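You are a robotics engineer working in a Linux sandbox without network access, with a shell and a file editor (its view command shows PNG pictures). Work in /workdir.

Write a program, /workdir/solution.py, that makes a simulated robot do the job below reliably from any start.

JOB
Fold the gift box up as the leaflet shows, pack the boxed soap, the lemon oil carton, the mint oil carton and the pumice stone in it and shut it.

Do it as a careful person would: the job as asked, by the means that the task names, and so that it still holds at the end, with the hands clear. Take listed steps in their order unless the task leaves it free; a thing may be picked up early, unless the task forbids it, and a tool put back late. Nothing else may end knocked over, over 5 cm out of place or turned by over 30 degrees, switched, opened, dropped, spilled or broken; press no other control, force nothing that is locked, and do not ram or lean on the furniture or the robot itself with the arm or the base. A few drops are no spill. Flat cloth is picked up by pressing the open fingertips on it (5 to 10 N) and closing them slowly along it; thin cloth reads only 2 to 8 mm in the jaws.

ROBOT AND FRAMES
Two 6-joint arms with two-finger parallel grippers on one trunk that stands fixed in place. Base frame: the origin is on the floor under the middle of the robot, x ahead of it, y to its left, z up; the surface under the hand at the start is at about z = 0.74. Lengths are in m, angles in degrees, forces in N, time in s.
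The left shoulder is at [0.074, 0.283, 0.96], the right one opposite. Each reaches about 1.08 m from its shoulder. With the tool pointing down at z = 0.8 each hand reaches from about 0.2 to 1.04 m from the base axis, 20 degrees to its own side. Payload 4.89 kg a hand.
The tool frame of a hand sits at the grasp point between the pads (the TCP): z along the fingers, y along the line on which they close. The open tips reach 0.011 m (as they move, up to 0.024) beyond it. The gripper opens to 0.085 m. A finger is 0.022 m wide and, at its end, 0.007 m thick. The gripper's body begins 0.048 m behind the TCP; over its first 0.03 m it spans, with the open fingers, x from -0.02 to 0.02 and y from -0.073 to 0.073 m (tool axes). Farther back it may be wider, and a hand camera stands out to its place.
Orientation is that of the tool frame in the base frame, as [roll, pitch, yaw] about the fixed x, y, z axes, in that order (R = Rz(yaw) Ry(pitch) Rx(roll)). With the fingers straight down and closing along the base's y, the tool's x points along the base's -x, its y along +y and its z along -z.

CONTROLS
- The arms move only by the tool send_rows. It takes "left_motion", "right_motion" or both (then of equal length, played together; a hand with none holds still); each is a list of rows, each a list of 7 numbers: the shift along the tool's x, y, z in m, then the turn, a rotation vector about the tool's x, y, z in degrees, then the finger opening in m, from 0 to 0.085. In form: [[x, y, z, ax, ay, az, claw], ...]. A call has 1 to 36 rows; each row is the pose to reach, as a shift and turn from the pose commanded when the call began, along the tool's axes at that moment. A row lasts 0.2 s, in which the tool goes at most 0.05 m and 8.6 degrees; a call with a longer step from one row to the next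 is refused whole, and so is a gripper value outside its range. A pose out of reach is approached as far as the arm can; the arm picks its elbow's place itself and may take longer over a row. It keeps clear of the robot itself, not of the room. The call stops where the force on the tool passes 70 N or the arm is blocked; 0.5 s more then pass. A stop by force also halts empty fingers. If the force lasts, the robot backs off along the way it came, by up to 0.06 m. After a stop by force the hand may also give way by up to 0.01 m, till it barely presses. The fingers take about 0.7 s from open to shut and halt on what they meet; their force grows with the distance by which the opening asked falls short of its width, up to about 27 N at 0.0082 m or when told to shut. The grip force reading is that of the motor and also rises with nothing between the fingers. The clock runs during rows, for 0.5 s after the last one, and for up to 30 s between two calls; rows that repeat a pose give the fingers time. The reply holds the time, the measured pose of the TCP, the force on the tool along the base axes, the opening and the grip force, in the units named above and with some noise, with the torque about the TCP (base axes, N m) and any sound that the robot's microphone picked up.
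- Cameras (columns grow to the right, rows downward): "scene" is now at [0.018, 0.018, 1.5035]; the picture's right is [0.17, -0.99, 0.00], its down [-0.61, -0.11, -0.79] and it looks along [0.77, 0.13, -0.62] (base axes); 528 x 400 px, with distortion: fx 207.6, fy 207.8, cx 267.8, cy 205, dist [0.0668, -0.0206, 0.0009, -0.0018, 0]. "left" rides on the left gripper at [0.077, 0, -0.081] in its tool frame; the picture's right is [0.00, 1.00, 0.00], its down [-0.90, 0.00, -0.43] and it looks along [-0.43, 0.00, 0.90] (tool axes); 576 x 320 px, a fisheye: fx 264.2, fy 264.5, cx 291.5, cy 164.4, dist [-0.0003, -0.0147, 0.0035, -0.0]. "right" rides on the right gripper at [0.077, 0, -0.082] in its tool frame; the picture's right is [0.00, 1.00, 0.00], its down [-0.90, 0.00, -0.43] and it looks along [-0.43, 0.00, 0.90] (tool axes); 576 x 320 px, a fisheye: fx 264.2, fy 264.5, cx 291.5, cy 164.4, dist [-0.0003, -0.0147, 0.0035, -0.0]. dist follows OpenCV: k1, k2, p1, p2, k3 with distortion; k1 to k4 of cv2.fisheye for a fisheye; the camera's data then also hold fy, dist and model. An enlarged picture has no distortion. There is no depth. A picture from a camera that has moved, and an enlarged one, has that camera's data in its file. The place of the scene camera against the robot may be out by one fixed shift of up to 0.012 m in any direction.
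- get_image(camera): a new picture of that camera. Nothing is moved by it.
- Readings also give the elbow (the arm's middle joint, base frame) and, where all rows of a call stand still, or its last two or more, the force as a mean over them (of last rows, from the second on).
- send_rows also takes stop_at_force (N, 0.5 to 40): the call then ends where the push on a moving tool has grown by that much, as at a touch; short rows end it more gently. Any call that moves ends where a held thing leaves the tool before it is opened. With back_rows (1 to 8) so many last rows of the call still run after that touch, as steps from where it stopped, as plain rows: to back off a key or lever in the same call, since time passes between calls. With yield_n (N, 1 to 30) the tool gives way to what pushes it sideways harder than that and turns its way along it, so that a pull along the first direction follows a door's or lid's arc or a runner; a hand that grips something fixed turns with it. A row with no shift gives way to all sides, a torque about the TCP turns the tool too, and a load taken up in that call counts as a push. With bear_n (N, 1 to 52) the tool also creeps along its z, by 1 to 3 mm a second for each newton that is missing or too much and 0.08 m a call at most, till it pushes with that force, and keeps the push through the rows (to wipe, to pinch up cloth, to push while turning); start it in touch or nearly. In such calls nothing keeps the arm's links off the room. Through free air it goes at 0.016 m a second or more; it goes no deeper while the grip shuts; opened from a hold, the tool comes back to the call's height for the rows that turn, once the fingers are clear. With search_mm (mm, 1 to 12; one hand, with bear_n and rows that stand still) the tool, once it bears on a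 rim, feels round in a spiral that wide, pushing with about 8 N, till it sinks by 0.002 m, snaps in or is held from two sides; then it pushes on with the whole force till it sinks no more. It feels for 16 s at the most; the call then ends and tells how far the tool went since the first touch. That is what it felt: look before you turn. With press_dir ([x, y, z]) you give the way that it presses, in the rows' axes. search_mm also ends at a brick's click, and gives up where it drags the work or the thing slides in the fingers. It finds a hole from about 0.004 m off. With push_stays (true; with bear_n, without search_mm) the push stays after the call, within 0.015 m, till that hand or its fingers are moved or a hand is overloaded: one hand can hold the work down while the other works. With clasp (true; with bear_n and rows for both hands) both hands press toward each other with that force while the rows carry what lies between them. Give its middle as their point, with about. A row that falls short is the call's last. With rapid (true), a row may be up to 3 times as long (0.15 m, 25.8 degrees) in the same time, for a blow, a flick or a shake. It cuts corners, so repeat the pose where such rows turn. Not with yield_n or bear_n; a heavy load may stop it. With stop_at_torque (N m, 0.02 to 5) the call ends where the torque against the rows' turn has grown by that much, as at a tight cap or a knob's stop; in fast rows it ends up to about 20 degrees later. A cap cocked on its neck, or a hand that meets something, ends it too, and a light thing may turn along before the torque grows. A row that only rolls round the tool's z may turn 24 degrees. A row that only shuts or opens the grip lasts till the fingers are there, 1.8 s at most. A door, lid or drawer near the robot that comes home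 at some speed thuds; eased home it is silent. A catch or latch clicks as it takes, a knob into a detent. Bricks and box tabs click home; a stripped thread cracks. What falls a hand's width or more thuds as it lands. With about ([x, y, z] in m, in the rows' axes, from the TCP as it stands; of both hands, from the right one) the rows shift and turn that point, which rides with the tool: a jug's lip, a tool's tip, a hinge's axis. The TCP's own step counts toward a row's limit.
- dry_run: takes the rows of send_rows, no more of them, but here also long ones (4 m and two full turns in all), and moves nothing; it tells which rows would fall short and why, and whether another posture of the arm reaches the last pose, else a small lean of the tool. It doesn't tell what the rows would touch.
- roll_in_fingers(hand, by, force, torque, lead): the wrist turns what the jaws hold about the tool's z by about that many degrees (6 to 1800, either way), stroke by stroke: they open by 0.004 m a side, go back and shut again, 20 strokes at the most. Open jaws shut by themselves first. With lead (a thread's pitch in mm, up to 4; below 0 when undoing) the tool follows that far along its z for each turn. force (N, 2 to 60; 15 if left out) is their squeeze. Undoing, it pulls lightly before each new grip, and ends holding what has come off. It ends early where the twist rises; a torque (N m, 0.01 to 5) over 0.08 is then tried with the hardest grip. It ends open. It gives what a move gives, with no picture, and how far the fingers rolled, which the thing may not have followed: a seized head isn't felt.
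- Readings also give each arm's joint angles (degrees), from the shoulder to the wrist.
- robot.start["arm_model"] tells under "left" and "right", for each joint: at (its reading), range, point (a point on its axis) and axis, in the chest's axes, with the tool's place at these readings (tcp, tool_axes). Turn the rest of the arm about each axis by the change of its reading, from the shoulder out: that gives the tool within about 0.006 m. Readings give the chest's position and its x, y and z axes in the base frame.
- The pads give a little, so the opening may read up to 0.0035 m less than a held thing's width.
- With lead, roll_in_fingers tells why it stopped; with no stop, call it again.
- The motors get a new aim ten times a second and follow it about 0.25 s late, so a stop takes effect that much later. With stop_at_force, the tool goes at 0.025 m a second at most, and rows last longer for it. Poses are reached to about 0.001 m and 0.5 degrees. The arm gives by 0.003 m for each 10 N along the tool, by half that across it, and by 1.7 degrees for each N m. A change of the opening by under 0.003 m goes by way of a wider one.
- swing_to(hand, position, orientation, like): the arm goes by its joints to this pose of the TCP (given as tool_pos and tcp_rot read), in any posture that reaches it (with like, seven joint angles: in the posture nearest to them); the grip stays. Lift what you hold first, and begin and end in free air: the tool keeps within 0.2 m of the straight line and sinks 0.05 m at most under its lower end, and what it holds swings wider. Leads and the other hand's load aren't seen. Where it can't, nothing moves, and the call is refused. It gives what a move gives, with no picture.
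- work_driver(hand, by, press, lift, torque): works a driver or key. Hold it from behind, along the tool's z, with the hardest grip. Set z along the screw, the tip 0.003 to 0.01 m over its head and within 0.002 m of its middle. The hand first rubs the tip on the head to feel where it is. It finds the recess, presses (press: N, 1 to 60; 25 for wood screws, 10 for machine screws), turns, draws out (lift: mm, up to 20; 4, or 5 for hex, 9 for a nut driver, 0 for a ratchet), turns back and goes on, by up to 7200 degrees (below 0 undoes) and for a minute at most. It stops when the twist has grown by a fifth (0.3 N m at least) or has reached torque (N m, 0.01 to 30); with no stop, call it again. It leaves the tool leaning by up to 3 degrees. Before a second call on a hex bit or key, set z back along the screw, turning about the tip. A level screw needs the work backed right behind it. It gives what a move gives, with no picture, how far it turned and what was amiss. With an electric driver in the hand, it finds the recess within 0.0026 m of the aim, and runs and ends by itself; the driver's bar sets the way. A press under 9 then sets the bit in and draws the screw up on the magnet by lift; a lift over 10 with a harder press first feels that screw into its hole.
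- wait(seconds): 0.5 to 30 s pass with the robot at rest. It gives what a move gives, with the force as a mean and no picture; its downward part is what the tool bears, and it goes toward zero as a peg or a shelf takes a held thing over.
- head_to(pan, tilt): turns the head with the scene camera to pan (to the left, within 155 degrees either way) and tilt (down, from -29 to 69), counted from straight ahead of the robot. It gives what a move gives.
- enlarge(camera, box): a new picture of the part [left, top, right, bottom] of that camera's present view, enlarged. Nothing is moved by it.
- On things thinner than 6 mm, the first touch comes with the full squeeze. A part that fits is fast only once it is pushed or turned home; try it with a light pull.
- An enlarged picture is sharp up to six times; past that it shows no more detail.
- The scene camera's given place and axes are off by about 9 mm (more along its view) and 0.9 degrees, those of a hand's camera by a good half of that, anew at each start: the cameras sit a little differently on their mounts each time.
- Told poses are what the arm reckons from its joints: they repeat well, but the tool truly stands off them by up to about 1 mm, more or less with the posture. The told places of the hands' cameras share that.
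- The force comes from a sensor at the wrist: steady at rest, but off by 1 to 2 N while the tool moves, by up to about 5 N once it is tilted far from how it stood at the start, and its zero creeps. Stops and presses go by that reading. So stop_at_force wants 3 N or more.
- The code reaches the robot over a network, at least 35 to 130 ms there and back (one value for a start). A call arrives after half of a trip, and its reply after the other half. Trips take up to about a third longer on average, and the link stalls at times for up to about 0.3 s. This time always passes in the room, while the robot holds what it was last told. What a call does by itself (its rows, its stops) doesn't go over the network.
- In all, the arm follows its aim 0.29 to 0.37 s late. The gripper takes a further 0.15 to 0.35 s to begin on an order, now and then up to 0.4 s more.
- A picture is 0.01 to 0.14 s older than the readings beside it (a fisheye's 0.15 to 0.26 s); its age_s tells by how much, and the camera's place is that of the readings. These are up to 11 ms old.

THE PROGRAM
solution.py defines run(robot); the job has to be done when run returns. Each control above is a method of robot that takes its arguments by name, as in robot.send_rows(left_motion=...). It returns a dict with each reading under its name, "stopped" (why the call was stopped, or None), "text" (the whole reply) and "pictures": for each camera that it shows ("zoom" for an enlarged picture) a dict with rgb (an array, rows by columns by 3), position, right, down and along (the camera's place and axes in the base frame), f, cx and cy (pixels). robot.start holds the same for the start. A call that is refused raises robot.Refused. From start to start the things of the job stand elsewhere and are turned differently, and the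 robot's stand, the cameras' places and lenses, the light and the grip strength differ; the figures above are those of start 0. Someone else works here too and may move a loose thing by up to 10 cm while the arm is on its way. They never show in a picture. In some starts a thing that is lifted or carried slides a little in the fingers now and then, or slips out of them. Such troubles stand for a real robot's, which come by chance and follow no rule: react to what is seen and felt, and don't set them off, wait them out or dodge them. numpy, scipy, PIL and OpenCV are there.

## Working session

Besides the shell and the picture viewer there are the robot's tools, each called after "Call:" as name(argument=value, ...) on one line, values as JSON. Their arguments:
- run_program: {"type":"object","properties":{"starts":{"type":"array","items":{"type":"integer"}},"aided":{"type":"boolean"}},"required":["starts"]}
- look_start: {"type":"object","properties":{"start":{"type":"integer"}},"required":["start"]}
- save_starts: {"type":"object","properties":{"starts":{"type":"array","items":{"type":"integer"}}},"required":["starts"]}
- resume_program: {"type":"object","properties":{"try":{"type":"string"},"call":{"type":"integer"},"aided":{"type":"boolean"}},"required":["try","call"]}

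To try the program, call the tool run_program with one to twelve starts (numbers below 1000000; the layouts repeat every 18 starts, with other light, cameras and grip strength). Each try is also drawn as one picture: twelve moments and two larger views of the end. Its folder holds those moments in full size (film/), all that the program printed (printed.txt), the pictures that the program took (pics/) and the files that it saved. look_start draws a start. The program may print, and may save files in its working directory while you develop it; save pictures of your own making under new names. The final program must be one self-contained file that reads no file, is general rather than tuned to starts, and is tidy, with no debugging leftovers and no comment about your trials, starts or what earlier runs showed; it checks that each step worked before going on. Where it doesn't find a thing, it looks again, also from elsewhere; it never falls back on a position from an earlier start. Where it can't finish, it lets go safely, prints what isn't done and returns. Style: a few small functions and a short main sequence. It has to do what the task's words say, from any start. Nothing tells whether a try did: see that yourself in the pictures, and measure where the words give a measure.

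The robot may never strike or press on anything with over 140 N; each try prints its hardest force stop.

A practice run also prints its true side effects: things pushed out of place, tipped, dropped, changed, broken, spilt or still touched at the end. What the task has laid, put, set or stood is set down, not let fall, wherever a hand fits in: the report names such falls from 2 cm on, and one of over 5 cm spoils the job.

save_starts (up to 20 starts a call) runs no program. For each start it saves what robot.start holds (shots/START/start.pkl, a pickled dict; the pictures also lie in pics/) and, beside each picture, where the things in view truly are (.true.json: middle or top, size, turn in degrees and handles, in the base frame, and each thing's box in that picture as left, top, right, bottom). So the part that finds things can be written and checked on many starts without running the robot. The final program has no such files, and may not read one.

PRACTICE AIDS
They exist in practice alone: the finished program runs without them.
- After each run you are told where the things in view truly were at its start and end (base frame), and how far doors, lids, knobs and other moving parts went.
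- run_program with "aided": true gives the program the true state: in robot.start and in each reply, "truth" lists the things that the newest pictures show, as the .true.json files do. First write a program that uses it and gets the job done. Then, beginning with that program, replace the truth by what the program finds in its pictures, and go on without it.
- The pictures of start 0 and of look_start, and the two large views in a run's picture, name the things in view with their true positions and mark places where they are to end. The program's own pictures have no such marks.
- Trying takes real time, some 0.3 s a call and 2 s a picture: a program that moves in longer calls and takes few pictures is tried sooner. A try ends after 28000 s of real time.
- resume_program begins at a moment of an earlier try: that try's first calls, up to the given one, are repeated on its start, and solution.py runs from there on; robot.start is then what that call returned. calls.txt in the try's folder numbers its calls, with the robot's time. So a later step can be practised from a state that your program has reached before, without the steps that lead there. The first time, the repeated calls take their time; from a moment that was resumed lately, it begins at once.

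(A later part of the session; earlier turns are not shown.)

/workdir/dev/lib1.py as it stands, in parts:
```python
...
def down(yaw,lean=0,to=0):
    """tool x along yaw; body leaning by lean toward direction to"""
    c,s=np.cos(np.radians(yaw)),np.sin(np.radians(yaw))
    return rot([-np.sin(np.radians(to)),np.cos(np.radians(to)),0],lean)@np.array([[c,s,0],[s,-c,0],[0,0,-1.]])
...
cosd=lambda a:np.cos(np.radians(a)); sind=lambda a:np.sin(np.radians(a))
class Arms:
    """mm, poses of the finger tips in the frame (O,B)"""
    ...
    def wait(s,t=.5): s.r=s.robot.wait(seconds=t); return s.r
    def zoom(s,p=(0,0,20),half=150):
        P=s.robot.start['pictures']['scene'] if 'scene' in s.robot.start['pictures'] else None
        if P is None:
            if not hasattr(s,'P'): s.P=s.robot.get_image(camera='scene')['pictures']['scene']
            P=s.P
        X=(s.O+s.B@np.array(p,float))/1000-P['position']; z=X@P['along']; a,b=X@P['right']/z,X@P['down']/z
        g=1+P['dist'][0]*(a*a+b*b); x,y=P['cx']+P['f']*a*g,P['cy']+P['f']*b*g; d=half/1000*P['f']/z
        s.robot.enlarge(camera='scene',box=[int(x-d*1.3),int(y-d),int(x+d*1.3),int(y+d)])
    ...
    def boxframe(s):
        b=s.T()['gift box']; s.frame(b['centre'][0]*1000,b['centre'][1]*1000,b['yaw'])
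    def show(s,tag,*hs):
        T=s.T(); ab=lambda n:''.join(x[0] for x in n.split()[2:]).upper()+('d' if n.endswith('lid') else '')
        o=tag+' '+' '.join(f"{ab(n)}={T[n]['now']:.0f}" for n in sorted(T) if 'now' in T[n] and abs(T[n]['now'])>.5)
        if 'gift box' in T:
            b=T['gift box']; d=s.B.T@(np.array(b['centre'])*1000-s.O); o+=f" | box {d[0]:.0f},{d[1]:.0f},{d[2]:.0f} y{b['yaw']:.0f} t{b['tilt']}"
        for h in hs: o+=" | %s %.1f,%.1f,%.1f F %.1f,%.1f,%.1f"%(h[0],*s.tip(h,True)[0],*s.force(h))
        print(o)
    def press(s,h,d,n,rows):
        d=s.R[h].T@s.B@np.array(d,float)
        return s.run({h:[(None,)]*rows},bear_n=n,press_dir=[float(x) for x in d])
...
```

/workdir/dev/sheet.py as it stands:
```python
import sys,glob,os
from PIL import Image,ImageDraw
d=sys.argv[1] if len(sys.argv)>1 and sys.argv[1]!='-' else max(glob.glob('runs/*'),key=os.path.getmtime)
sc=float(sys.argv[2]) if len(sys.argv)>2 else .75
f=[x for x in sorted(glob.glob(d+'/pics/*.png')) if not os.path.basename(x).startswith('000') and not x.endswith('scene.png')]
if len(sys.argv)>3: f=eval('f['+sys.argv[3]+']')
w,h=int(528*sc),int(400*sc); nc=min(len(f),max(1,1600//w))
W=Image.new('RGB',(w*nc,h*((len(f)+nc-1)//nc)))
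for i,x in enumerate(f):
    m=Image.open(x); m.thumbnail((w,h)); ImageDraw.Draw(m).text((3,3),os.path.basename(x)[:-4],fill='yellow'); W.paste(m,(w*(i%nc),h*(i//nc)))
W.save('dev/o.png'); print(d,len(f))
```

View /workdir/dev/o.png

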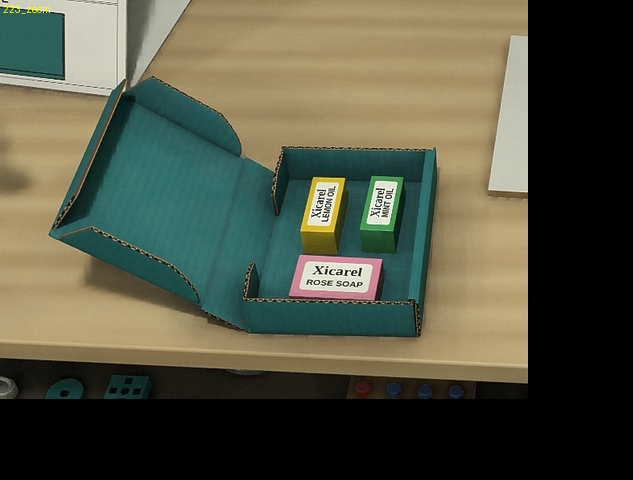

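```bash
cd /workdir; ls; ls runs | tail -5; cat dev/lib1.py; cat dev/ops3.py
```

```text
dev
pics
runs
shots
solution.py
start0
031_start13
032_start13
033_start13
034_start13
035_start13
import numpy as np, cv2, json, pickle
from scipy.spatial.transform import Rotation as Rot
L,Rr='left','right'
def rpy(r): return Rot.from_euler('xyz', r, degrees=True).as_matrix()
def rot(axis,deg):
    a=np.array(axis,float); return Rot.from_rotvec(a/np.linalg.norm(a)*np.radians(deg)).as_matrix()
def down(yaw,lean=0,to=0):
    """tool x along yaw; body leaning by lean toward direction to"""
    c,s=np.cos(np.radians(yaw)),np.sin(np.radians(yaw))
    return rot([-np.sin(np.radians(to)),np.cos(np.radians(to)),0],lean)@np.array([[c,s,0],[s,-c,0],[0,0,-1.]])
def ext(w): return np.interp(w,[0,20,40,60,85],[24.2,24.2,22.6,19.1,11.2])
cosd=lambda a:np.cos(np.radians(a)); sind=lambda a:np.sin(np.radians(a))
class Arms:
    """mm, poses of the finger tips in the frame (O,B)"""
    def __init__(s,robot):
        s.robot=robot; s.r=robot.start; s.O=np.zeros(3); s.B=np.eye(3); s.p={}; s.R={}; s.w={}; s.fl={L:np.eye(3),Rr:np.eye(3)}
        for h in (L,Rr): s.sync(h); s.w[h]=min(85,s.r[h+'_width']*1000)
    def sync(s,h): s.p[h]=np.array(s.r[h+'_tool_pos'])*1000; s.R[h]=rpy(s.r[h+'_tcp_rot'])
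    def frame(s,x,y,yaw,z=740): s.O=np.array([x,y,z]); s.B=rot([0,0,1],yaw)
    def tip(s,h,meas=False):
        p,R=(np.array(s.r[h+'_tool_pos'])*1000,rpy(s.r[h+'_tcp_rot'])) if meas else (s.p[h],s.R[h])
        return s.B.T@(p+R[:,2]*ext(s.w[h])-s.O),s.B.T@R@s.fl[h],s.w[h]
    def force(s,h): return s.B.T@np.array(s.r[h+'_ft_force'])
    def run(s,paths,v=30,va=8,**k):
        """paths: hand -> list of (tip,R,w), same length"""
        cur={h:s.tip(h) for h in paths}; rows={h:[] for h in paths}
        for i in range(len(next(iter(paths.values())))):
            seg={};n=1
            for h in paths:
                q=list(paths[h][i])+[None,None]; p0,R0,w0=cur[h]
                p1=p0 if q[0] is None else np.array(q[0],float); R1=R0 if q[1] is None else q[1]; w1=w0 if q[2] is None else q[2]
                rv=Rot.from_matrix(R0.T@R1).as_rotvec(); seg[h]=(p0,p1,R0,rv,w0,w1); cur[h]=(p1,R1,w1)
                n=max(n,int(np.ceil(max(np.linalg.norm(p1-p0)/v,np.degrees(np.linalg.norm(rv))/va)-1e-6)))
            for h,(p0,p1,R0,rv,w0,w1) in seg.items():
                for j in range(1,n+1):
                    R=s.B@R0@Rot.from_rotvec(rv*j/n).as_matrix()@s.fl[h]; w=w0+(w1-w0)*j/n
                    rows[h].append((s.O+s.B@(p0+(p1-p0)*j/n)-R[:,2]*ext(w),R,w))
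        N=len(rows[h])
        for a in range(0,N,36):
            m={h+'_motion':[[float(x) for x in list(s.R[h].T@(q-s.p[h])/1000)+list(Rot.from_matrix(s.R[h].T@Q).as_rotvec(degrees=True))+[min(.085,max(0,w/1000))]] for q,Q,w in rows[h][a:a+36]] for h in rows}
            s.r=s.robot.send_rows(**m,**k)
            for h in rows: s.p[h],s.R[h],s.w[h]=rows[h][a:a+36][-1]
            for h in rows:
                if np.linalg.norm(s.r[h+'_ft_force'])<3.5:
                    e=np.array(s.r[h+'_tool_pos'])*1000-s.p[h]; s.p[h]=s.p[h]+e*(.9 if np.linalg.norm(e)>1.5 else .3)
                    s.R[h]=s.R[h]@Rot.from_rotvec(.4*Rot.from_matrix(s.R[h].T@rpy(s.r[h+'_tcp_rot'])).as_rotvec()).as_matrix()
            if 'out of reach' in s.r['text']: print(s.r['text'][:300]); raise SystemExit
            if s.r['stopped'] or 'bear_n' in k:
                for h in rows: s.p[h]=np.array(s.r[h+'_tool_pos'])*1000
                if s.r['stopped']:
                    if 'as was asked' not in s.r['stopped']: print('STOP',s.r['stopped'])
                    for h in rows: s.sync(h)
                    break
        extra=[l for l in s.r['text'].split('\n') if not l.startswith(('stops so','t:','left_','right_','chest','head','left joints','right joints','truth','stopped in','stops so far'))]
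        if extra: print('  >>',extra)
        return s.r
    def go(s,h,p=None,R=None,w=None,**k): return s.run({h:[(p,R,w)]},**k)
    def wait(s,t=.5): s.r=s.robot.wait(seconds=t); return s.r
    def zoom(s,p=(0,0,20),half=150):
        P=s.robot.start['pictures']['scene'] if 'scene' in s.robot.start['pictures'] else None
        if P is None:
            if not hasattr(s,'P'): s.P=s.robot.get_image(camera='scene')['pictures']['scene']
            P=s.P
        X=(s.O+s.B@np.array(p,float))/1000-P['position']; z=X@P['along']; a,b=X@P['right']/z,X@P['down']/z
        g=1+P['dist'][0]*(a*a+b*b); x,y=P['cx']+P['f']*a*g,P['cy']+P['f']*b*g; d=half/1000*P['f']/z
        s.robot.enlarge(camera='scene',box=[int(x-d*1.3),int(y-d),int(x+d*1.3),int(y+d)])
    def T(s):
        s.TT=getattr(s,'TT',{})
        for t in s.r.get('truth',[]): s.TT[t['name']]=t
        return {t['name']:t for t in s.r.get('truth',[])}
    def boxframe(s):
        b=s.T()['gift box']; s.frame(b['centre'][0]*1000,b['centre'][1]*1000,b['yaw'])
    def show(s,tag,*hs):
        T=s.T(); ab=lambda n:''.join(x[0] for x in n.split()[2:]).upper()+('d' if n.endswith('lid') else '')
        o=tag+' '+' '.join(f"{ab(n)}={T[n]['now']:.0f}" for n in sorted(T) if 'now' in T[n] and abs(T[n]['now'])>.5)
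        if 'gift box' in T:
            b=T['gift box']; d=s.B.T@(np.array(b['centre'])*1000-s.O); o+=f" | box {d[0]:.0f},{d[1]:.0f},{d[2]:.0f} y{b['yaw']:.0f} t{b['tilt']}"
        for h in hs: o+=" | %s %.1f,%.1f,%.1f F %.1f,%.1f,%.1f"%(h[0],*s.tip(h,True)[0],*s.force(h))
        print(o)
    def press(s,h,d,n,rows):
        d=s.R[h].T@s.B@np.array(d,float)
        return s.run({h:[(None,)]*rows},bear_n=n,press_dir=[float(x) for x in d])
    def hold(s,h,n=12,rows=5):
        d=s.R[h].T@np.array([0,0,-1.])
        return s.run({h:[(None,)]*rows},bear_n=n,push_stays=True,press_dir=[float(x) for x in d])

Z=np.array([0,0,1.])
def lift(A,h,o,az,Lp):
    F=rot(Z,az); o=np.array(o,float)
    W=lambda p,R,w=40:(o+F@np.array(p,float),F@R,w)
    x0=Lp+11+9; R0=rot(Z,4)@down(0)
    A.run({h:[W((x0,0,90),R0),W((x0,0,7),R0)]})
    A.run({h:[W((x0,0,-3),R0)]},stop_at_force=3,v=3)
    z=A.tip(h)[0][2]+.7; A.run({h:[W((x0,0,z),R0)]})
    A.run({h:[W((x0-16,0,z),R0)]},stop_at_force=3,v=1.5); A.show('edge',h)
    e=(F.T@(A.tip(h)[0]-o))[0]-11-26*sind(4)
    def pose(x,zz,roll,yaw,lean,side):
        R=rot([0,1,0],lean)@rot(Z,yaw)@rot([1,0,0],roll)@down(0)
        return W(np.array([x,side*26,zz])-R@np.array([-11,-26*side,0]),R)
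    drop=lambda t:Lp-np.sqrt(Lp**2-t*t)
    P=[pose(e-3.5,z,0,4,0,1)]*2+[pose(e-4-drop(t),z+t,np.degrees(t/52),4,0,1) for t in (2.5,5,7.5,10)]
    P+=[pose(e-4-drop(10)+k,z+10,11,y,0,1) for y,k in((2,0),(0,0),(-2,1),(-4,3))]
    A.run({h:P}); A.show('over',h)
    return W,e,z
def raise_flap(A,h,o,az,Lp,top,N=11,r=None):
    W,e,z=lift(A,h,o,az,Lp); r=r or Lp-9
    x0=e-Lp
    def pose(a,r,lean,k):
        R=rot([0,1,0],lean)@rot(Z,-4*k)@rot([1,0,0],11*k)@down(0)
        if a<=60: c=np.array([x0+r*cosd(a),-26,z+r*sind(a)])-R@np.array([-11,26,-9])
        else: c=np.array([r*cosd(a)+1.5*sind(a),-26,1.4+r*sind(a)-1.5*cosd(a)])-R@np.array([-11,26,0])
        return W(c,R)
    A.run({h:[pose(a,Lp-3.5+(a-16)/20,min(25,a-12),min(1,(60-a)/20)) for a in (16,20,24,28,32,36,40,45,50,55,60)]+[pose(a,r,25,0) for a in list(range(62,top,8))+[top]]}); A.press(h,rot(Z,az)@[-sind(top),0,cosd(top)],N,25); A.show('top',h)
    A.run({h:[pose(a,r,25,0) for a in (135,120,105,90,75)]+[W((35,0,70),down(0,25,0),0)]}); A.show('rel',h)
def fold_ear(A,h,s,t,flip=0):
    az=90-90*s; yaw=-90+flip
    def pose(u,v,z,lean,w=0): return ((s*(u+w/2),t*v,z),down(yaw,lean,az),w)
    def arc(a,r=39):
        u=90-r*sind(a); return pose(u,68.2+r*cosd(a)+12.3,15,0,np.interp(a,[110,135],[104,96])-u)
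    A.run({h:[pose(128,108,70,20),pose(125,108,12,20)]})
    A.run({h:[pose(*q) for q in [(100,108,12,20),(82,108,12,20),(66,100,12,12),(60,90,14,0)]]},v=6); A.show(' p1',h)
    A.run({h:[pose(51,90,15,0,53)]*3+[arc(a) for a in range(90,151,6)]},v=5); A.wait(4); A.show(' top',h)
    A.run({h:[arc(a) for a in (138,126,114,102,90,80)]+[pose(51,90,70,0,53)]},v=10); A.show('rel')
def fold_front(A,h):
    Lp=92
    W,e,z=lift(A,h,(0,-71.6,0),-90,Lp)
    x0=e-Lp
    def pose(a,r,lean,k):
        R=rot([0,1,0],lean)@rot(Z,-4*k)@rot([1,0,0],11*k)@down(0)
        return W(np.array([x0+r*cosd(a),-26,z+r*sind(a)])-R@np.array([-11,26,-9]),R)
    A.run({h:[pose(a,Lp-3.5-(a-6)/6,min(30,(a-6)*1.5),min(1,(40-a)/15)) for a in (8,10,13,16,19,22,26,30,35,40)]}); A.show('40',h)
    for a in (55,70,85,92):
        A.run({h:[pose(a,80,30,0)]},v=6); A.show(f'{a}',h)
    A.zoom((0,-60,30),120)
def roll(A,h):
    def pose(v,z,lean,w,edge=0,u=0):
        """inner finger's tip edge (0 pad side, 7 back side) at v,z"""
        R=down(0,lean,-90); y=rot([1,0,0],lean)@np.array([0,1.,0])
        return (np.array([u,v,z])-y*(w/2+edge),R,w)
    A.run({h:[((0,-150,45),down(-90,30,-90),40),pose(-150,45,30,40,7)]}); A.show('back',h)
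    A.run({h:[pose(-71.6-80*cosd(a)-1.5,1.4+80*sind(a),30,40,7) for a in (35,45,55,65,75,85,92)]},v=8); A.show('up',h)
    for th in (15,30,45,60,70,80):
        c=np.interp(th,[45,80],[2,-2])
        A.run({h:[pose(-71.6+c+39*sind(th)-1.4*cosd(th),44.4+39*cosd(th)+1.4*sind(th),np.interp(th,[15,80],[30,10]),40,7)]},v=4); A.show(str(th),h)
    for v,z,lean,o in ((-42,44,8,80),(-42,38,4,80),(-42,32,0,80),(-42,26,0,77),(-43,20,0,75),(-44,15,0,74),(-48,13,0,73),(-52,13,0,73),(-56,14,0,73),(-60,15,0,73),(-64,16,0,73)):
        A.run({h:[pose(v,z,lean,v+o)]+[(None,)]*2},v=4); A.show(f'{v} {z}'+' w %.1f f %.1f'%(A.r[h+'_width']*1000,A.r[h+'_finger_force']),h)
    A.zoom((0,-50,30),110)
    A.run({h:[(None,None,0)]*6}); A.show('shut w %.1f'%(A.r[h+'_width']*1000),h)
    A.run({h:[(None,None,30)]*5+[((0,-68,90),None,30)]}); A.show('rel',h); A.zoom((0,-50,30),110)
```

```bash
cd /workdir; cat dev/m1.py; cat dev/m2.py; tail -60 solution.py
```

```text
def run(robot):
    A=Arms(robot); A.boxframe()
    A.run({L:[((0,40,60),down(-90),85),((0,40,6),)]})
    A.hold(L,8)
    p=A.tip(L)[0]; tgt=A.B.T@(np.array([660+40,200,740])-A.O); tgt[2]=p[2]
    A.run({L:[(tgt,down(-101))]},v=4,va=1.5,bear_n=8)
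    A.go(L,A.tip(L)[0]+[0,0,80]); A.boxframe()
    for s,h,g in((-1,L,Rr),(1,Rr,L)):
        az=90+90*s; lean=30
        A.run({h:[((s*165,0,120),down(az+180),40)],g:[((-s*30,0,120),down(az,lean,az),0)]})
        A.go(g,(-s*30,0,12)); A.hold(g,22)
        raise_flap(A,h,(s*91.5,0,0),90-90*s,43.3,143)
        fold_ear(A,h,s,-1); fold_ear(A,h,s,1); A.zoom()
        A.run({h:[((s*100,0,120),)],g:[((-s*35,0,120),)]}); A.boxframe()
    A.run({L:[((0,-180,120),down(-90),40)],Rr:[((20,30,120),down(0,30,0),0)]})
    A.go(Rr,(20,30,12)); A.hold(Rr,22)
    fold_front(A,L)
def run(robot):
    A=Arms(robot); A.boxframe(); A.w[L]=40; A.w[Rr]=0; A.show('s',L,Rr)
    A.run({L:[((0,-105,62),),((0,-135,50),)]})
    roll(A,L)
        return W(np.array([x,side*26,zz])-R@np.array([-11,-26*side,0]),R)
    drop=lambda t:Lp-np.sqrt(Lp**2-t*t)
    P=[pose(e-3.5,z,0,4,0,1)]*2+[pose(e-4-drop(t),z+t,np.degrees(t/52),4,0,1) for t in (2.5,5,7.5,10)]
    P+=[pose(e-4-drop(10)+k,z+10,11,y,0,1) for y,k in((2,0),(0,0),(-2,1),(-4,3))]
    A.run({h:P}); A.show('over',h)
    return W,e,z
def raise_flap(A,h,o,az,Lp,top,N=11,r=None):
    W,e,z=lift(A,h,o,az,Lp); r=r or Lp-9
    x0=e-Lp
    def pose(a,r,lean,k):
        R=rot([0,1,0],lean)@rot(Z,-4*k)@rot([1,0,0],11*k)@down(0)
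        if a<=60: c=np.array([x0+r*cosd(a),-26,z+r*sind(a)])-R@np.array([-11,26,-9])
        else: c=np.array([r*cosd(a)+1.5*sind(a),-26,1.4+r*sind(a)-1.5*cosd(a)])-R@np.array([-11,26,0])
        return W(c,R)
    A.run({h:[pose(a,Lp-3.5+(a-16)/20,min(25,a-12),min(1,(60-a)/20)) for a in (16,20,24,28,32,36,40,45,50,55,60)]+[pose(a,r,25,0) for a in list(range(62,top,8))+[top]]}); A.press(h,rot(Z,az)@[-sind(top),0,cosd(top)],N,25); A.show('top',h)
    A.run({h:[pose(a,r,25,0) for a in (135,120,105,90,75)]+[W((35,0,70),down(0,25,0),0)]}); A.show('rel',h)
def fold_ear(A,h,s,t,flip=0):
    az=90-90*s; yaw=-90+flip
    def pose(u,v,z,lean,w=0): return ((s*(u+w/2),t*v,z),down(yaw,lean,az),w)
    def arc(a,r=39):
        u=90-r*sind(a); return pose(u,68.2+r*cosd(a)+12.3,15,0,np.interp(a,[110,135],[104,96])-u)
    A.run({h:[pose(128,108,70,20),pose(125,108,12,20)]})
    A.run({h:[pose(*q) for q in [(100,108,12,20),(82,108,12,20),(66,100,12,12),(60,90,14,0)]]},v=6); A.show(' p1',h)
    A.run({h:[pose(51,90,15,0,53)]*3+[arc(a) for a in range(90,151,6)]},v=5); A.wait(4); A.show(' top',h)
    A.run({h:[arc(a) for a in (138,126,114,102,90,80)]+[pose(51,90,70,0,53)]},v=10); A.show('rel')
def fold_front(A,h):
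    Lp=92
    W,e,z=lift(A,h,(0,-71.6,0),-90,Lp)
    x0=e-Lp
    def pose(a,r,lean,k):
        R=rot([0,1,0],lean)@rot(Z,-4*k)@rot([1,0,0],11*k)@down(0)
        return W(np.array([x0+r*cosd(a),-26,z+r*sind(a)])-R@np.array([-11,26,-9]),R)
    A.run({h:[pose(a,Lp-3.5-(a-6)/6,min(30,(a-6)*1.5),min(1,(40-a)/15)) for a in (8,10,13,16,19,22,26,30,35,40)]}); A.show('40',h)
    for a in (55,70,85,92):
        A.run({h:[pose(a,80,30,0)]},v=6); A.show(f'{a}',h)
    A.zoom((0,-60,30),120)
def roll(A,h):
    def pose(v,z,lean,w,edge=0,u=0):
        """inner finger's tip edge (0 pad side, 7 back side) at v,z"""
        R=down(0,lean,-90); y=rot([1,0,0],lean)@np.array([0,1.,0])
        return (np.array([u,v,z])-y*(w/2+edge),R,w)
    A.run({h:[((0,-150,45),down(-90,30,-90),40),pose(-150,45,30,40,7)]}); A.show('back',h)
    A.run({h:[pose(-71.6-80*cosd(a)-1.5,1.4+80*sind(a),30,40,7) for a in (35,45,55,65,75,85,92)]},v=8); A.show('up',h)
    for th in (15,30,45,60,70,80):
        c=np.interp(th,[45,80],[2,-2])
        A.run({h:[pose(-71.6+c+39*sind(th)-1.4*cosd(th),44.4+39*cosd(th)+1.4*sind(th),np.interp(th,[15,80],[30,10]),40,7)]},v=4); A.show(str(th),h)
    for v,z,lean,o in ((-42,44,8,80),(-42,38,4,80),(-42,32,0,80),(-42,26,0,77),(-43,20,0,75),(-44,15,0,74),(-48,13,0,73),(-52,13,0,73),(-56,14,0,73),(-60,15,0,73),(-64,16,0,73)):
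        A.run({h:[pose(v,z,lean,v+o)]+[(None,)]*2},v=4); A.show(f'{v} {z}'+' w %.1f f %.1f'%(A.r[h+'_width']*1000,A.r[h+'_finger_force']),h)
    A.zoom((0,-50,30),110)
    A.run({h:[(None,None,0)]*6}); A.show('shut w %.1f'%(A.r[h+'_width']*1000),h)
    A.run({h:[(None,None,30)]*5+[((0,-68,90),None,30)]}); A.show('rel',h); A.zoom((0,-50,30),110)
def run(robot):
    A=Arms(robot); A.w[L]=0; A.w[Rr]=0; A.frame(694,184,2); O,B=A.O.copy(),A.B.copy()
    R=down(178); A.run({Rr:[((30,15,100),R),((30,15,13.5),)]}); A.wait(.5); A.w[Rr]=28; A.run({Rr:[(None,None,36)]*5+[((30,15,100),)]})
    A.frame(0,0,0,749); R=down(183)
    A.run({Rr:[((833,-94,110),R,55),((833,-94,16),)]}); A.wait(1); print(A.r['right_mean force']); A.run({Rr:[(None,None,0)]*6})
    A.go(Rr,(833,-94,110)); A.wait(1); print(A.r['right_width'],A.r['right_mean force'])
    A.O,A.B=O,B; R=down(178)
    A.run({Rr:[((30,-30,110),R),((30,-30,19.5),)]}); A.w[Rr]=28; A.run({Rr:[(None,None,36)]*5+[((30,-30,110),),((30,-200,110),down(-90,30,-90),0)]})
    A.zoom((0,60,50),170)
```

```bash
cd /workdir; ls runs/035_start13 runs/035_start13/pics | tail -20; tail -5 runs/035_start13/calls.txt | cut -c1-300; ls dev; python3 dev/sheet.py runs/035_start13 1.2 -1:
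```

```text
runs/035_start13:
calls.txt
film
film.png
pics
printed.txt
solution.py

runs/035_start13/pics:
222_scene.json
222_scene.png
223_zoom.json
223_zoom.png
169 422.5 s wait
170 426.0 s send_rows
171 431.2 s send_rows
172 431.3 s get_image
173 431.5 s enlarge
cam.py
geo.py
lay.py
leaf.png
lib0.py
lib1.py
m1.py
m2.py
mont.png
mont.py
o.png
o014.png
o019.png
o023.png
o028.png
ops1.py
ops2.py
ops3.py
sheet.py
runs/035_start13 1
```

View /workdir/dev/o.png

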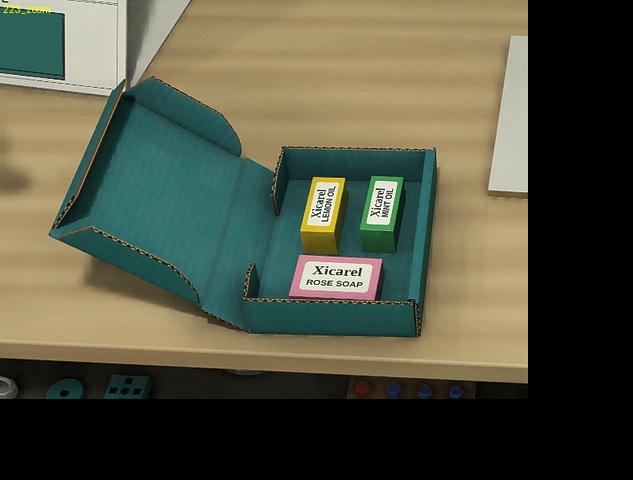

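```bash
cd /workdir; cat > dev/m3.py <<'EOF'
def run(robot):
    A=Arms(robot); A.w[L]=0; A.w[Rr]=0; A.boxframe(); A.show('s',L,Rr)
    R=down(-90,40,-90); d=R[:,2]; p=np.array([91.5,5,24])
    A.run({Rr:[(p-d*90,R,24),(p,R,24)]}); A.run({Rr:[(None,None,0)]*6}); A.show('pinch %.1f'%(A.r['right_width']*1000),Rr)
    def pose(b,l,s=112,lean=45):
        a=b+l; c=np.array([0,71.6+42.9*cosd(b)+s*cosd(a)+1.4*sind(a),1.4+42.9*sind(b)+s*sind(a)-1.4*cosd(a)])
        R=down(90,lean,90)
        return (c+R[:,0]*11,R,0)
    A.run({L:[((0,290,150),down(90,60,90)),((0,270,75),)]}); A.show('pre',L)
    for b,l,lean in ((45,0,60),(60,10,60),(75,20,55),(90,25,50),(90,38,45)):
        A.run({L:[pose(b,l,lean=lean)]},v=8); A.show(f'{b} {l}',L,Rr)
    A.zoom((0,30,70),150)
    A.run({Rr:[(None,None,24)]*5+[(p-d*110,R,24)]}); A.show('free',L)
    for b,l,lean in ((90,50,35),(90,60,25),(90,68,20),(90,72,15),(90,76,15)):
        A.run({L:[pose(b,l,lean=lean)]},v=6); A.show(f'{b} {l}',L)
    A.zoom((0,0,50),120)
    for b,l,lean in ((90,80,10),(90,85,10),(90,90,10)):
        A.run({L:[pose(b,l,lean=lean)]},v=4,stop_at_force=12); A.show(f'{b} {l}',L)
    A.zoom((0,0,50),120)
EOF
cat dev/lib1.py dev/ops3.py dev/m3.py > solution.py
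```

```text
(no output)
```

Call:
resume_program(try="035_start13", call=173, aided=true)

```text
start 13: the program ran to its end; ended at 464 s after 21 calls; force stops 0; side effects: bath box lid is still touched; picture: runs/036_start13/film.png
truly, at the start (base frame, m): gift box middle [0.739, 0.205, 0.741], turned -79.0 degrees; boxed soap middle [0.951, -0.003, 0.762], turned -88.0 degrees; gift box inside top [0.74, 0.205, 0.743], turned -79.0 degrees; lemon oil carton middle [0.837, 0.001, 0.764], turned -8.0 degrees; mint oil carton middle [0.833, -0.094, 0.764], turned 3.0 degrees; pumice stone middle [0.948, -0.113, 0.76], turned -12.0 degrees; gift box inner wall middle [0.599, 0.178, 0.741], turned to -0.0 degrees (shut 90.0, open 0.0); gift box wall top middle [0.623, 0.183, 0.741], turned to -0.0 degrees (shut 90.0, open 0.0); gift box left front ear middle [0.624, 0.298, 0.741], turned to -0.0 degrees (shut 90.0, open 0.0); goods board middle [0.89, -0.051, 0.744], turned -92.0 degrees; gift box front wall middle [0.647, 0.187, 0.741], turned to -0.0 degrees (shut 90.0, open 0.0); gift box right front ear middle [0.666, 0.076, 0.741], turned to -0.0 degrees (shut 90.0, open 0.0); gift box right side middle [0.76, 0.094, 0.741], turned to 0.0 degrees (shut 90.0, open 0.0); gift box left side middle [0.717, 0.316, 0.741], turned to 0.0 degrees (shut 90.0, open 0.0); gift box right back ear middle [0.851, 0.111, 0.741], turned to 0.0 degrees (shut 90.0, open 0.0)
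truly, at the end (base frame, m): gift box middle [0.694, 0.175, 0.741], turned 2.0 degrees; lemon oil carton middle [0.723, 0.199, 0.758], turned 1.0 degrees; mint oil carton middle [0.728, 0.147, 0.758], turned 0.0 degrees; pumice stone middle [0.948, -0.113, 0.76], turned -12.0 degrees; gift box lid middle [0.694, 0.182, 0.802], turned to 74.2 degrees (shut 90.0, open 0.0); gift box lid flap middle [0.696, 0.113, 0.804], turned to 88.8 degrees (shut 90.0, open 0.0); gift box wall top middle [0.696, 0.106, 0.785], turned to 88.5 degrees (shut 90.0, open 0.0); gift box front wall middle [0.697, 0.103, 0.763], turned to 89.3 degrees (shut 90.0, open 0.0); gift box right lid wing middle [0.782, 0.178, 0.787], turned to 87.5 degrees (shut 90.0, open 0.0); gift box left lid wing middle [0.606, 0.172, 0.787], turned to 86.9 degrees (shut 90.0, open 0.0); gift box back wall middle [0.692, 0.246, 0.763], turned to 90.3 degrees (shut 90.0, open 0.0); gift box left front ear middle [0.632, 0.104, 0.763], turned to 89.5 degrees (shut 90.0, open 0.0); gift box right side middle [0.786, 0.178, 0.763], turned to 89.9 degrees (shut 90.0, open 0.0); gift box left side middle [0.602, 0.172, 0.763], turned to 89.1 degrees (shut 90.0, open 0.0); gift box right back ear middle [0.759, 0.246, 0.763], turned to 89.8 degrees (shut 90.0, open 0.0); gift box left back ear middle [0.624, 0.241, 0.763], turned to 89.8 degrees (shut 90.0, open 0.0)
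truly, parts that move: gift box inner wall turns from 90 (shut) to 0 (open) degrees: -0 at the start, -0 to -0 on the way, -0 at the end; gift box wall top turns from 90 (shut) to 0 (open) degrees: -0 at the start, -0 to 88.5 on the way, 88.5 at the end; gift box left front ear turns from 90 (shut) to 0 (open) degrees: -0 at the start, -0 to 89.5 on the way, 89.5 at the end; gift box front wall turns from 90 (shut) to 0 (open) degrees: -0 at the start, -0 to 89.3 on the way, 89.3 at the end; gift box right front ear turns from 90 (shut) to 0 (open) degrees: -0 at the start, -0 to -0 on the way, -0 at the end; gift box right side turns from 90 (shut) to 0 (open) degrees: 0 at the start, 0 to 91.7 on the way, 89.9 at the end; gift box left side turns from 90 (shut) to 0 (open) degrees: 0 at the start, 0 to 89.1 on the way, 89.1 at the end; gift box right back ear turns from 90 (shut) to 0 (open) degrees: 0 at the start, 0 to 90.1 on the way, 89.8 at the end
s BW=39 FW=89 LFE=90 LLW=81 Ld=-1 LF=90 RLW=86 RS=92 WT=88 | box 0,0,1 y2 t0 | l 7.3,283.5,149.9 F 0.1,-0.0,-0.5 | r 30.0,-197.8,110.8 F 0.4,-2.6,-1.1
pinch 2.7 BW=39 FW=89 LBE=86 LFE=90 Ld=-1 LF=90 RBE=87 RLW=86 RS=90 WT=88 | box 1,-0,1 y2 t0 | r 91.9,5.6,23.2 F 1.2,-3.2,-0.9
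pre BW=39 FW=89 LFE=90 LLW=81 Ld=-1 LF=90 RBE=87 RLW=86 RS=90 WT=88 | box -0,-1,1 y2 t0 | l -0.6,270.5,74.9 F 0.5,1.1,-0.5
45 0 BW=45 FW=89 LFE=90 LLW=81 LF=90 RBE=87 RLW=86 RS=90 WT=88 | box -0,-1,1 y2 t0 | l -0.6,187.8,100.2 F 0.3,1.1,-0.4 | r 91.6,5.5,23.2 F 1.1,-3.1,-1.0
60 10 BW=65 FW=89 LBE=87 LLW=81 Ld=3 LF=90 RBE=88 RLW=86 RS=90 WT=88 | box -0,-1,1 y2 t0 | l -0.5,138.8,133.8 F 0.3,1.2,-1.2 | r 91.6,5.4,23.2 F 1.0,-3.4,-1.6
75 20 BW=85 FW=89 LBE=89 LLW=81 Ld=6 LF=90 RBE=89 RLW=86 RS=90 WT=88 | box -0,-1,2 y2 t0 | l -1.0,81.0,145.8 F -0.0,1.7,-1.2 | r 91.6,5.4,23.2 F 0.5,-4.1,-0.7
90 25 BW=91 FW=89 LBE=90 LLW=81 Ld=23 LF=90 RBE=90 RLW=86 RS=90 WT=88 | box -0,-1,2 y2 t0 | l -0.3,33.3,137.8 F 0.5,2.5,-0.7 | r 91.3,5.0,23.3 F 0.1,-4.6,-1.0
90 38 BW=91 FW=89 LBE=90 LLW=81 Ld=36 LF=90 RBE=90 RLW=86 RS=90 WT=88 | box -0,-2,2 y3 t0 | l 0.2,11.9,126.4 F 0.3,3.2,1.3 | r 91.5,4.7,23.2 F 0.8,-5.7,-1.6
free BW=91 FW=89 LBE=90 LLW=81 Ld=36 LF=89 RBE=90 RLW=86 RS=90 WT=88 | box -0,-3,1 y2 t0 | l 0.0,11.5,126.0 F 0.4,1.6,-0.5
90 50 BW=91 FW=89 LBE=90 LLW=85 Ld=47 LF=89 RBE=90 RLW=86 RS=90 WT=88 | box -0,-5,1 y2 t0 | l -0.1,-3.8,111.5 F 0.3,2.0,1.0
90 60 BW=91 FW=89 LLW=86 LS=89 Ld=57 LF=89 RBE=90 RLW=87 RS=90 WT=88 | box -0,-6,1 y2 t0 | l 0.0,-14.4,97.7 F 0.6,1.6,0.6
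90 68 BW=91 FW=89 LFE=90 LLW=87 LS=89 Ld=66 LF=89 RLW=87 RS=90 WT=88 | box -0,-6,1 y2 t0 | l -0.7,-21.4,83.7 F 0.4,1.4,0.9
90 72 BW=91 FW=89 LFE=90 LLW=87 LS=89 Ld=70 LF=89 RLW=88 RS=90 WT=88 | box -0,-6,1 y2 t0 | l -0.7,-24.3,77.8 F 0.2,0.4,1.4
90 76 BW=91 FW=89 LFE=90 LLW=87 LS=89 Ld=74 LF=89 RLW=88 RS=90 WT=88 | box -0,-6,1 y2 t0 | l 0.2,-25.6,70.9 F -0.1,2.4,3.1
90 80 BW=90 FW=89 LFE=90 LLW=87 LS=89 Ld=74 LF=89 RLW=88 RS=90 WT=88 | box -0,-7,1 y2 t0 | l 0.8,-25.8,71.4 F -0.1,-1.1,2.4
90 85 BW=90 FW=89 LFE=90 LLW=87 LS=89 Ld=74 LF=89 RLW=88 RS=90 WT=88 | box -0,-7,1 y2 t0 | l 0.5,-24.5,71.3 F 0.2,-0.0,1.9
90 90 BW=90 FW=89 LFE=90 LLW=87 LS=89 Ld=74 LF=89 RLW=88 RS=90 WT=88 | box -0,-7,1 y2 t0 | l 0.4,-24.5,71.3 F 0.3,0.3,1.5
```

```bash
cd /workdir; python3 dev/sheet.py runs/036_start13 1.0 -3:
```

```text
runs/036_start13 3
```

View /workdir/dev/o.png

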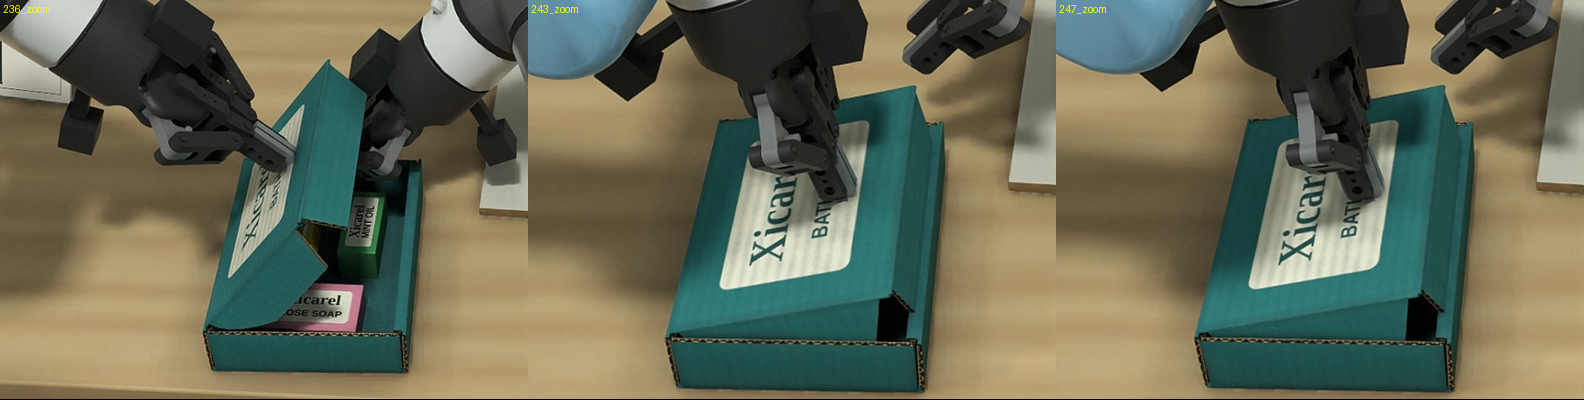

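```bash
cd /workdir; tail -24 runs/036_start13/calls.txt | cut -c1-100; cat > dev/m3.py <<'EOF'
def run(robot):
    A=Arms(robot); A.w[L]=0; A.w[Rr]=24; A.boxframe(); A.show('s',L,Rr)
    def pose(b,l,s=112,lean=45):
        a=b+l; c=np.array([0,71.6+42.9*cosd(b)+s*cosd(a)+1.4*sind(a),1.4+42.9*sind(b)+s*sind(a)-1.4*cosd(a)])
        R=down(90,lean,90)
        return (c+R[:,0]*11,R,0)
    R=down(-90,55,-90)
    A.run({L:[pose(90,68,s=104,lean=25)]*2,Rr:[((0,-110,85),R,0),((0,-85,66),)]}); A.show('pre',L,Rr)
    A.run({L:[pose(90,70,s=104,lean=25)],Rr:[((0,-63,62),)]},v=4); A.show('tuck',L,Rr)
    A.zoom((0,0,50),120)
    for l in (73,76,79):
        A.run({L:[pose(90,l,s=104,lean=25)]},v=3); A.show(f'{l}',L,Rr)
    A.run({Rr:[((0,-110,85),)]})
    for l in (82,85,88):
        A.run({L:[pose(90,l,s=104,lean=25)]},v=3); A.show(f'{l}',L)
    A.press(L,(0,0,-1),10,30); A.show('press',L)
    A.zoom((0,0,50),120)
    A.run({L:[((0,-10,120),)]},v=10); A.show('rel'); A.wait(5); A.show('5'); A.wait(20); A.show('25')
    A.zoom((0,0,50),120)
EOF
cat dev/lib1.py dev/ops3.py dev/m3.py > solution.py
```

```text
171 431.2 s send_rows
172 431.3 s get_image
173 431.5 s enlarge
174 434.0 s send_rows
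175 436.6 s send_rows
176 439.2 s send_rows
177 442.1 s send_rows
178 444.4 s send_rows
179 446.8 s send_rows
180 448.9 s send_rows
181 450.4 s send_rows
182 450.6 s get_image
183 450.7 s enlarge
184 453.6 s send_rows
185 455.2 s send_rows
186 456.5 s send_rows
187 457.9 s send_rows
188 459.0 s send_rows
189 460.1 s send_rows
190 460.2 s enlarge
191 461.6 s send_rows
192 462.9 s send_rows
193 464.2 s send_rows
194 464.3 s enlarge
```

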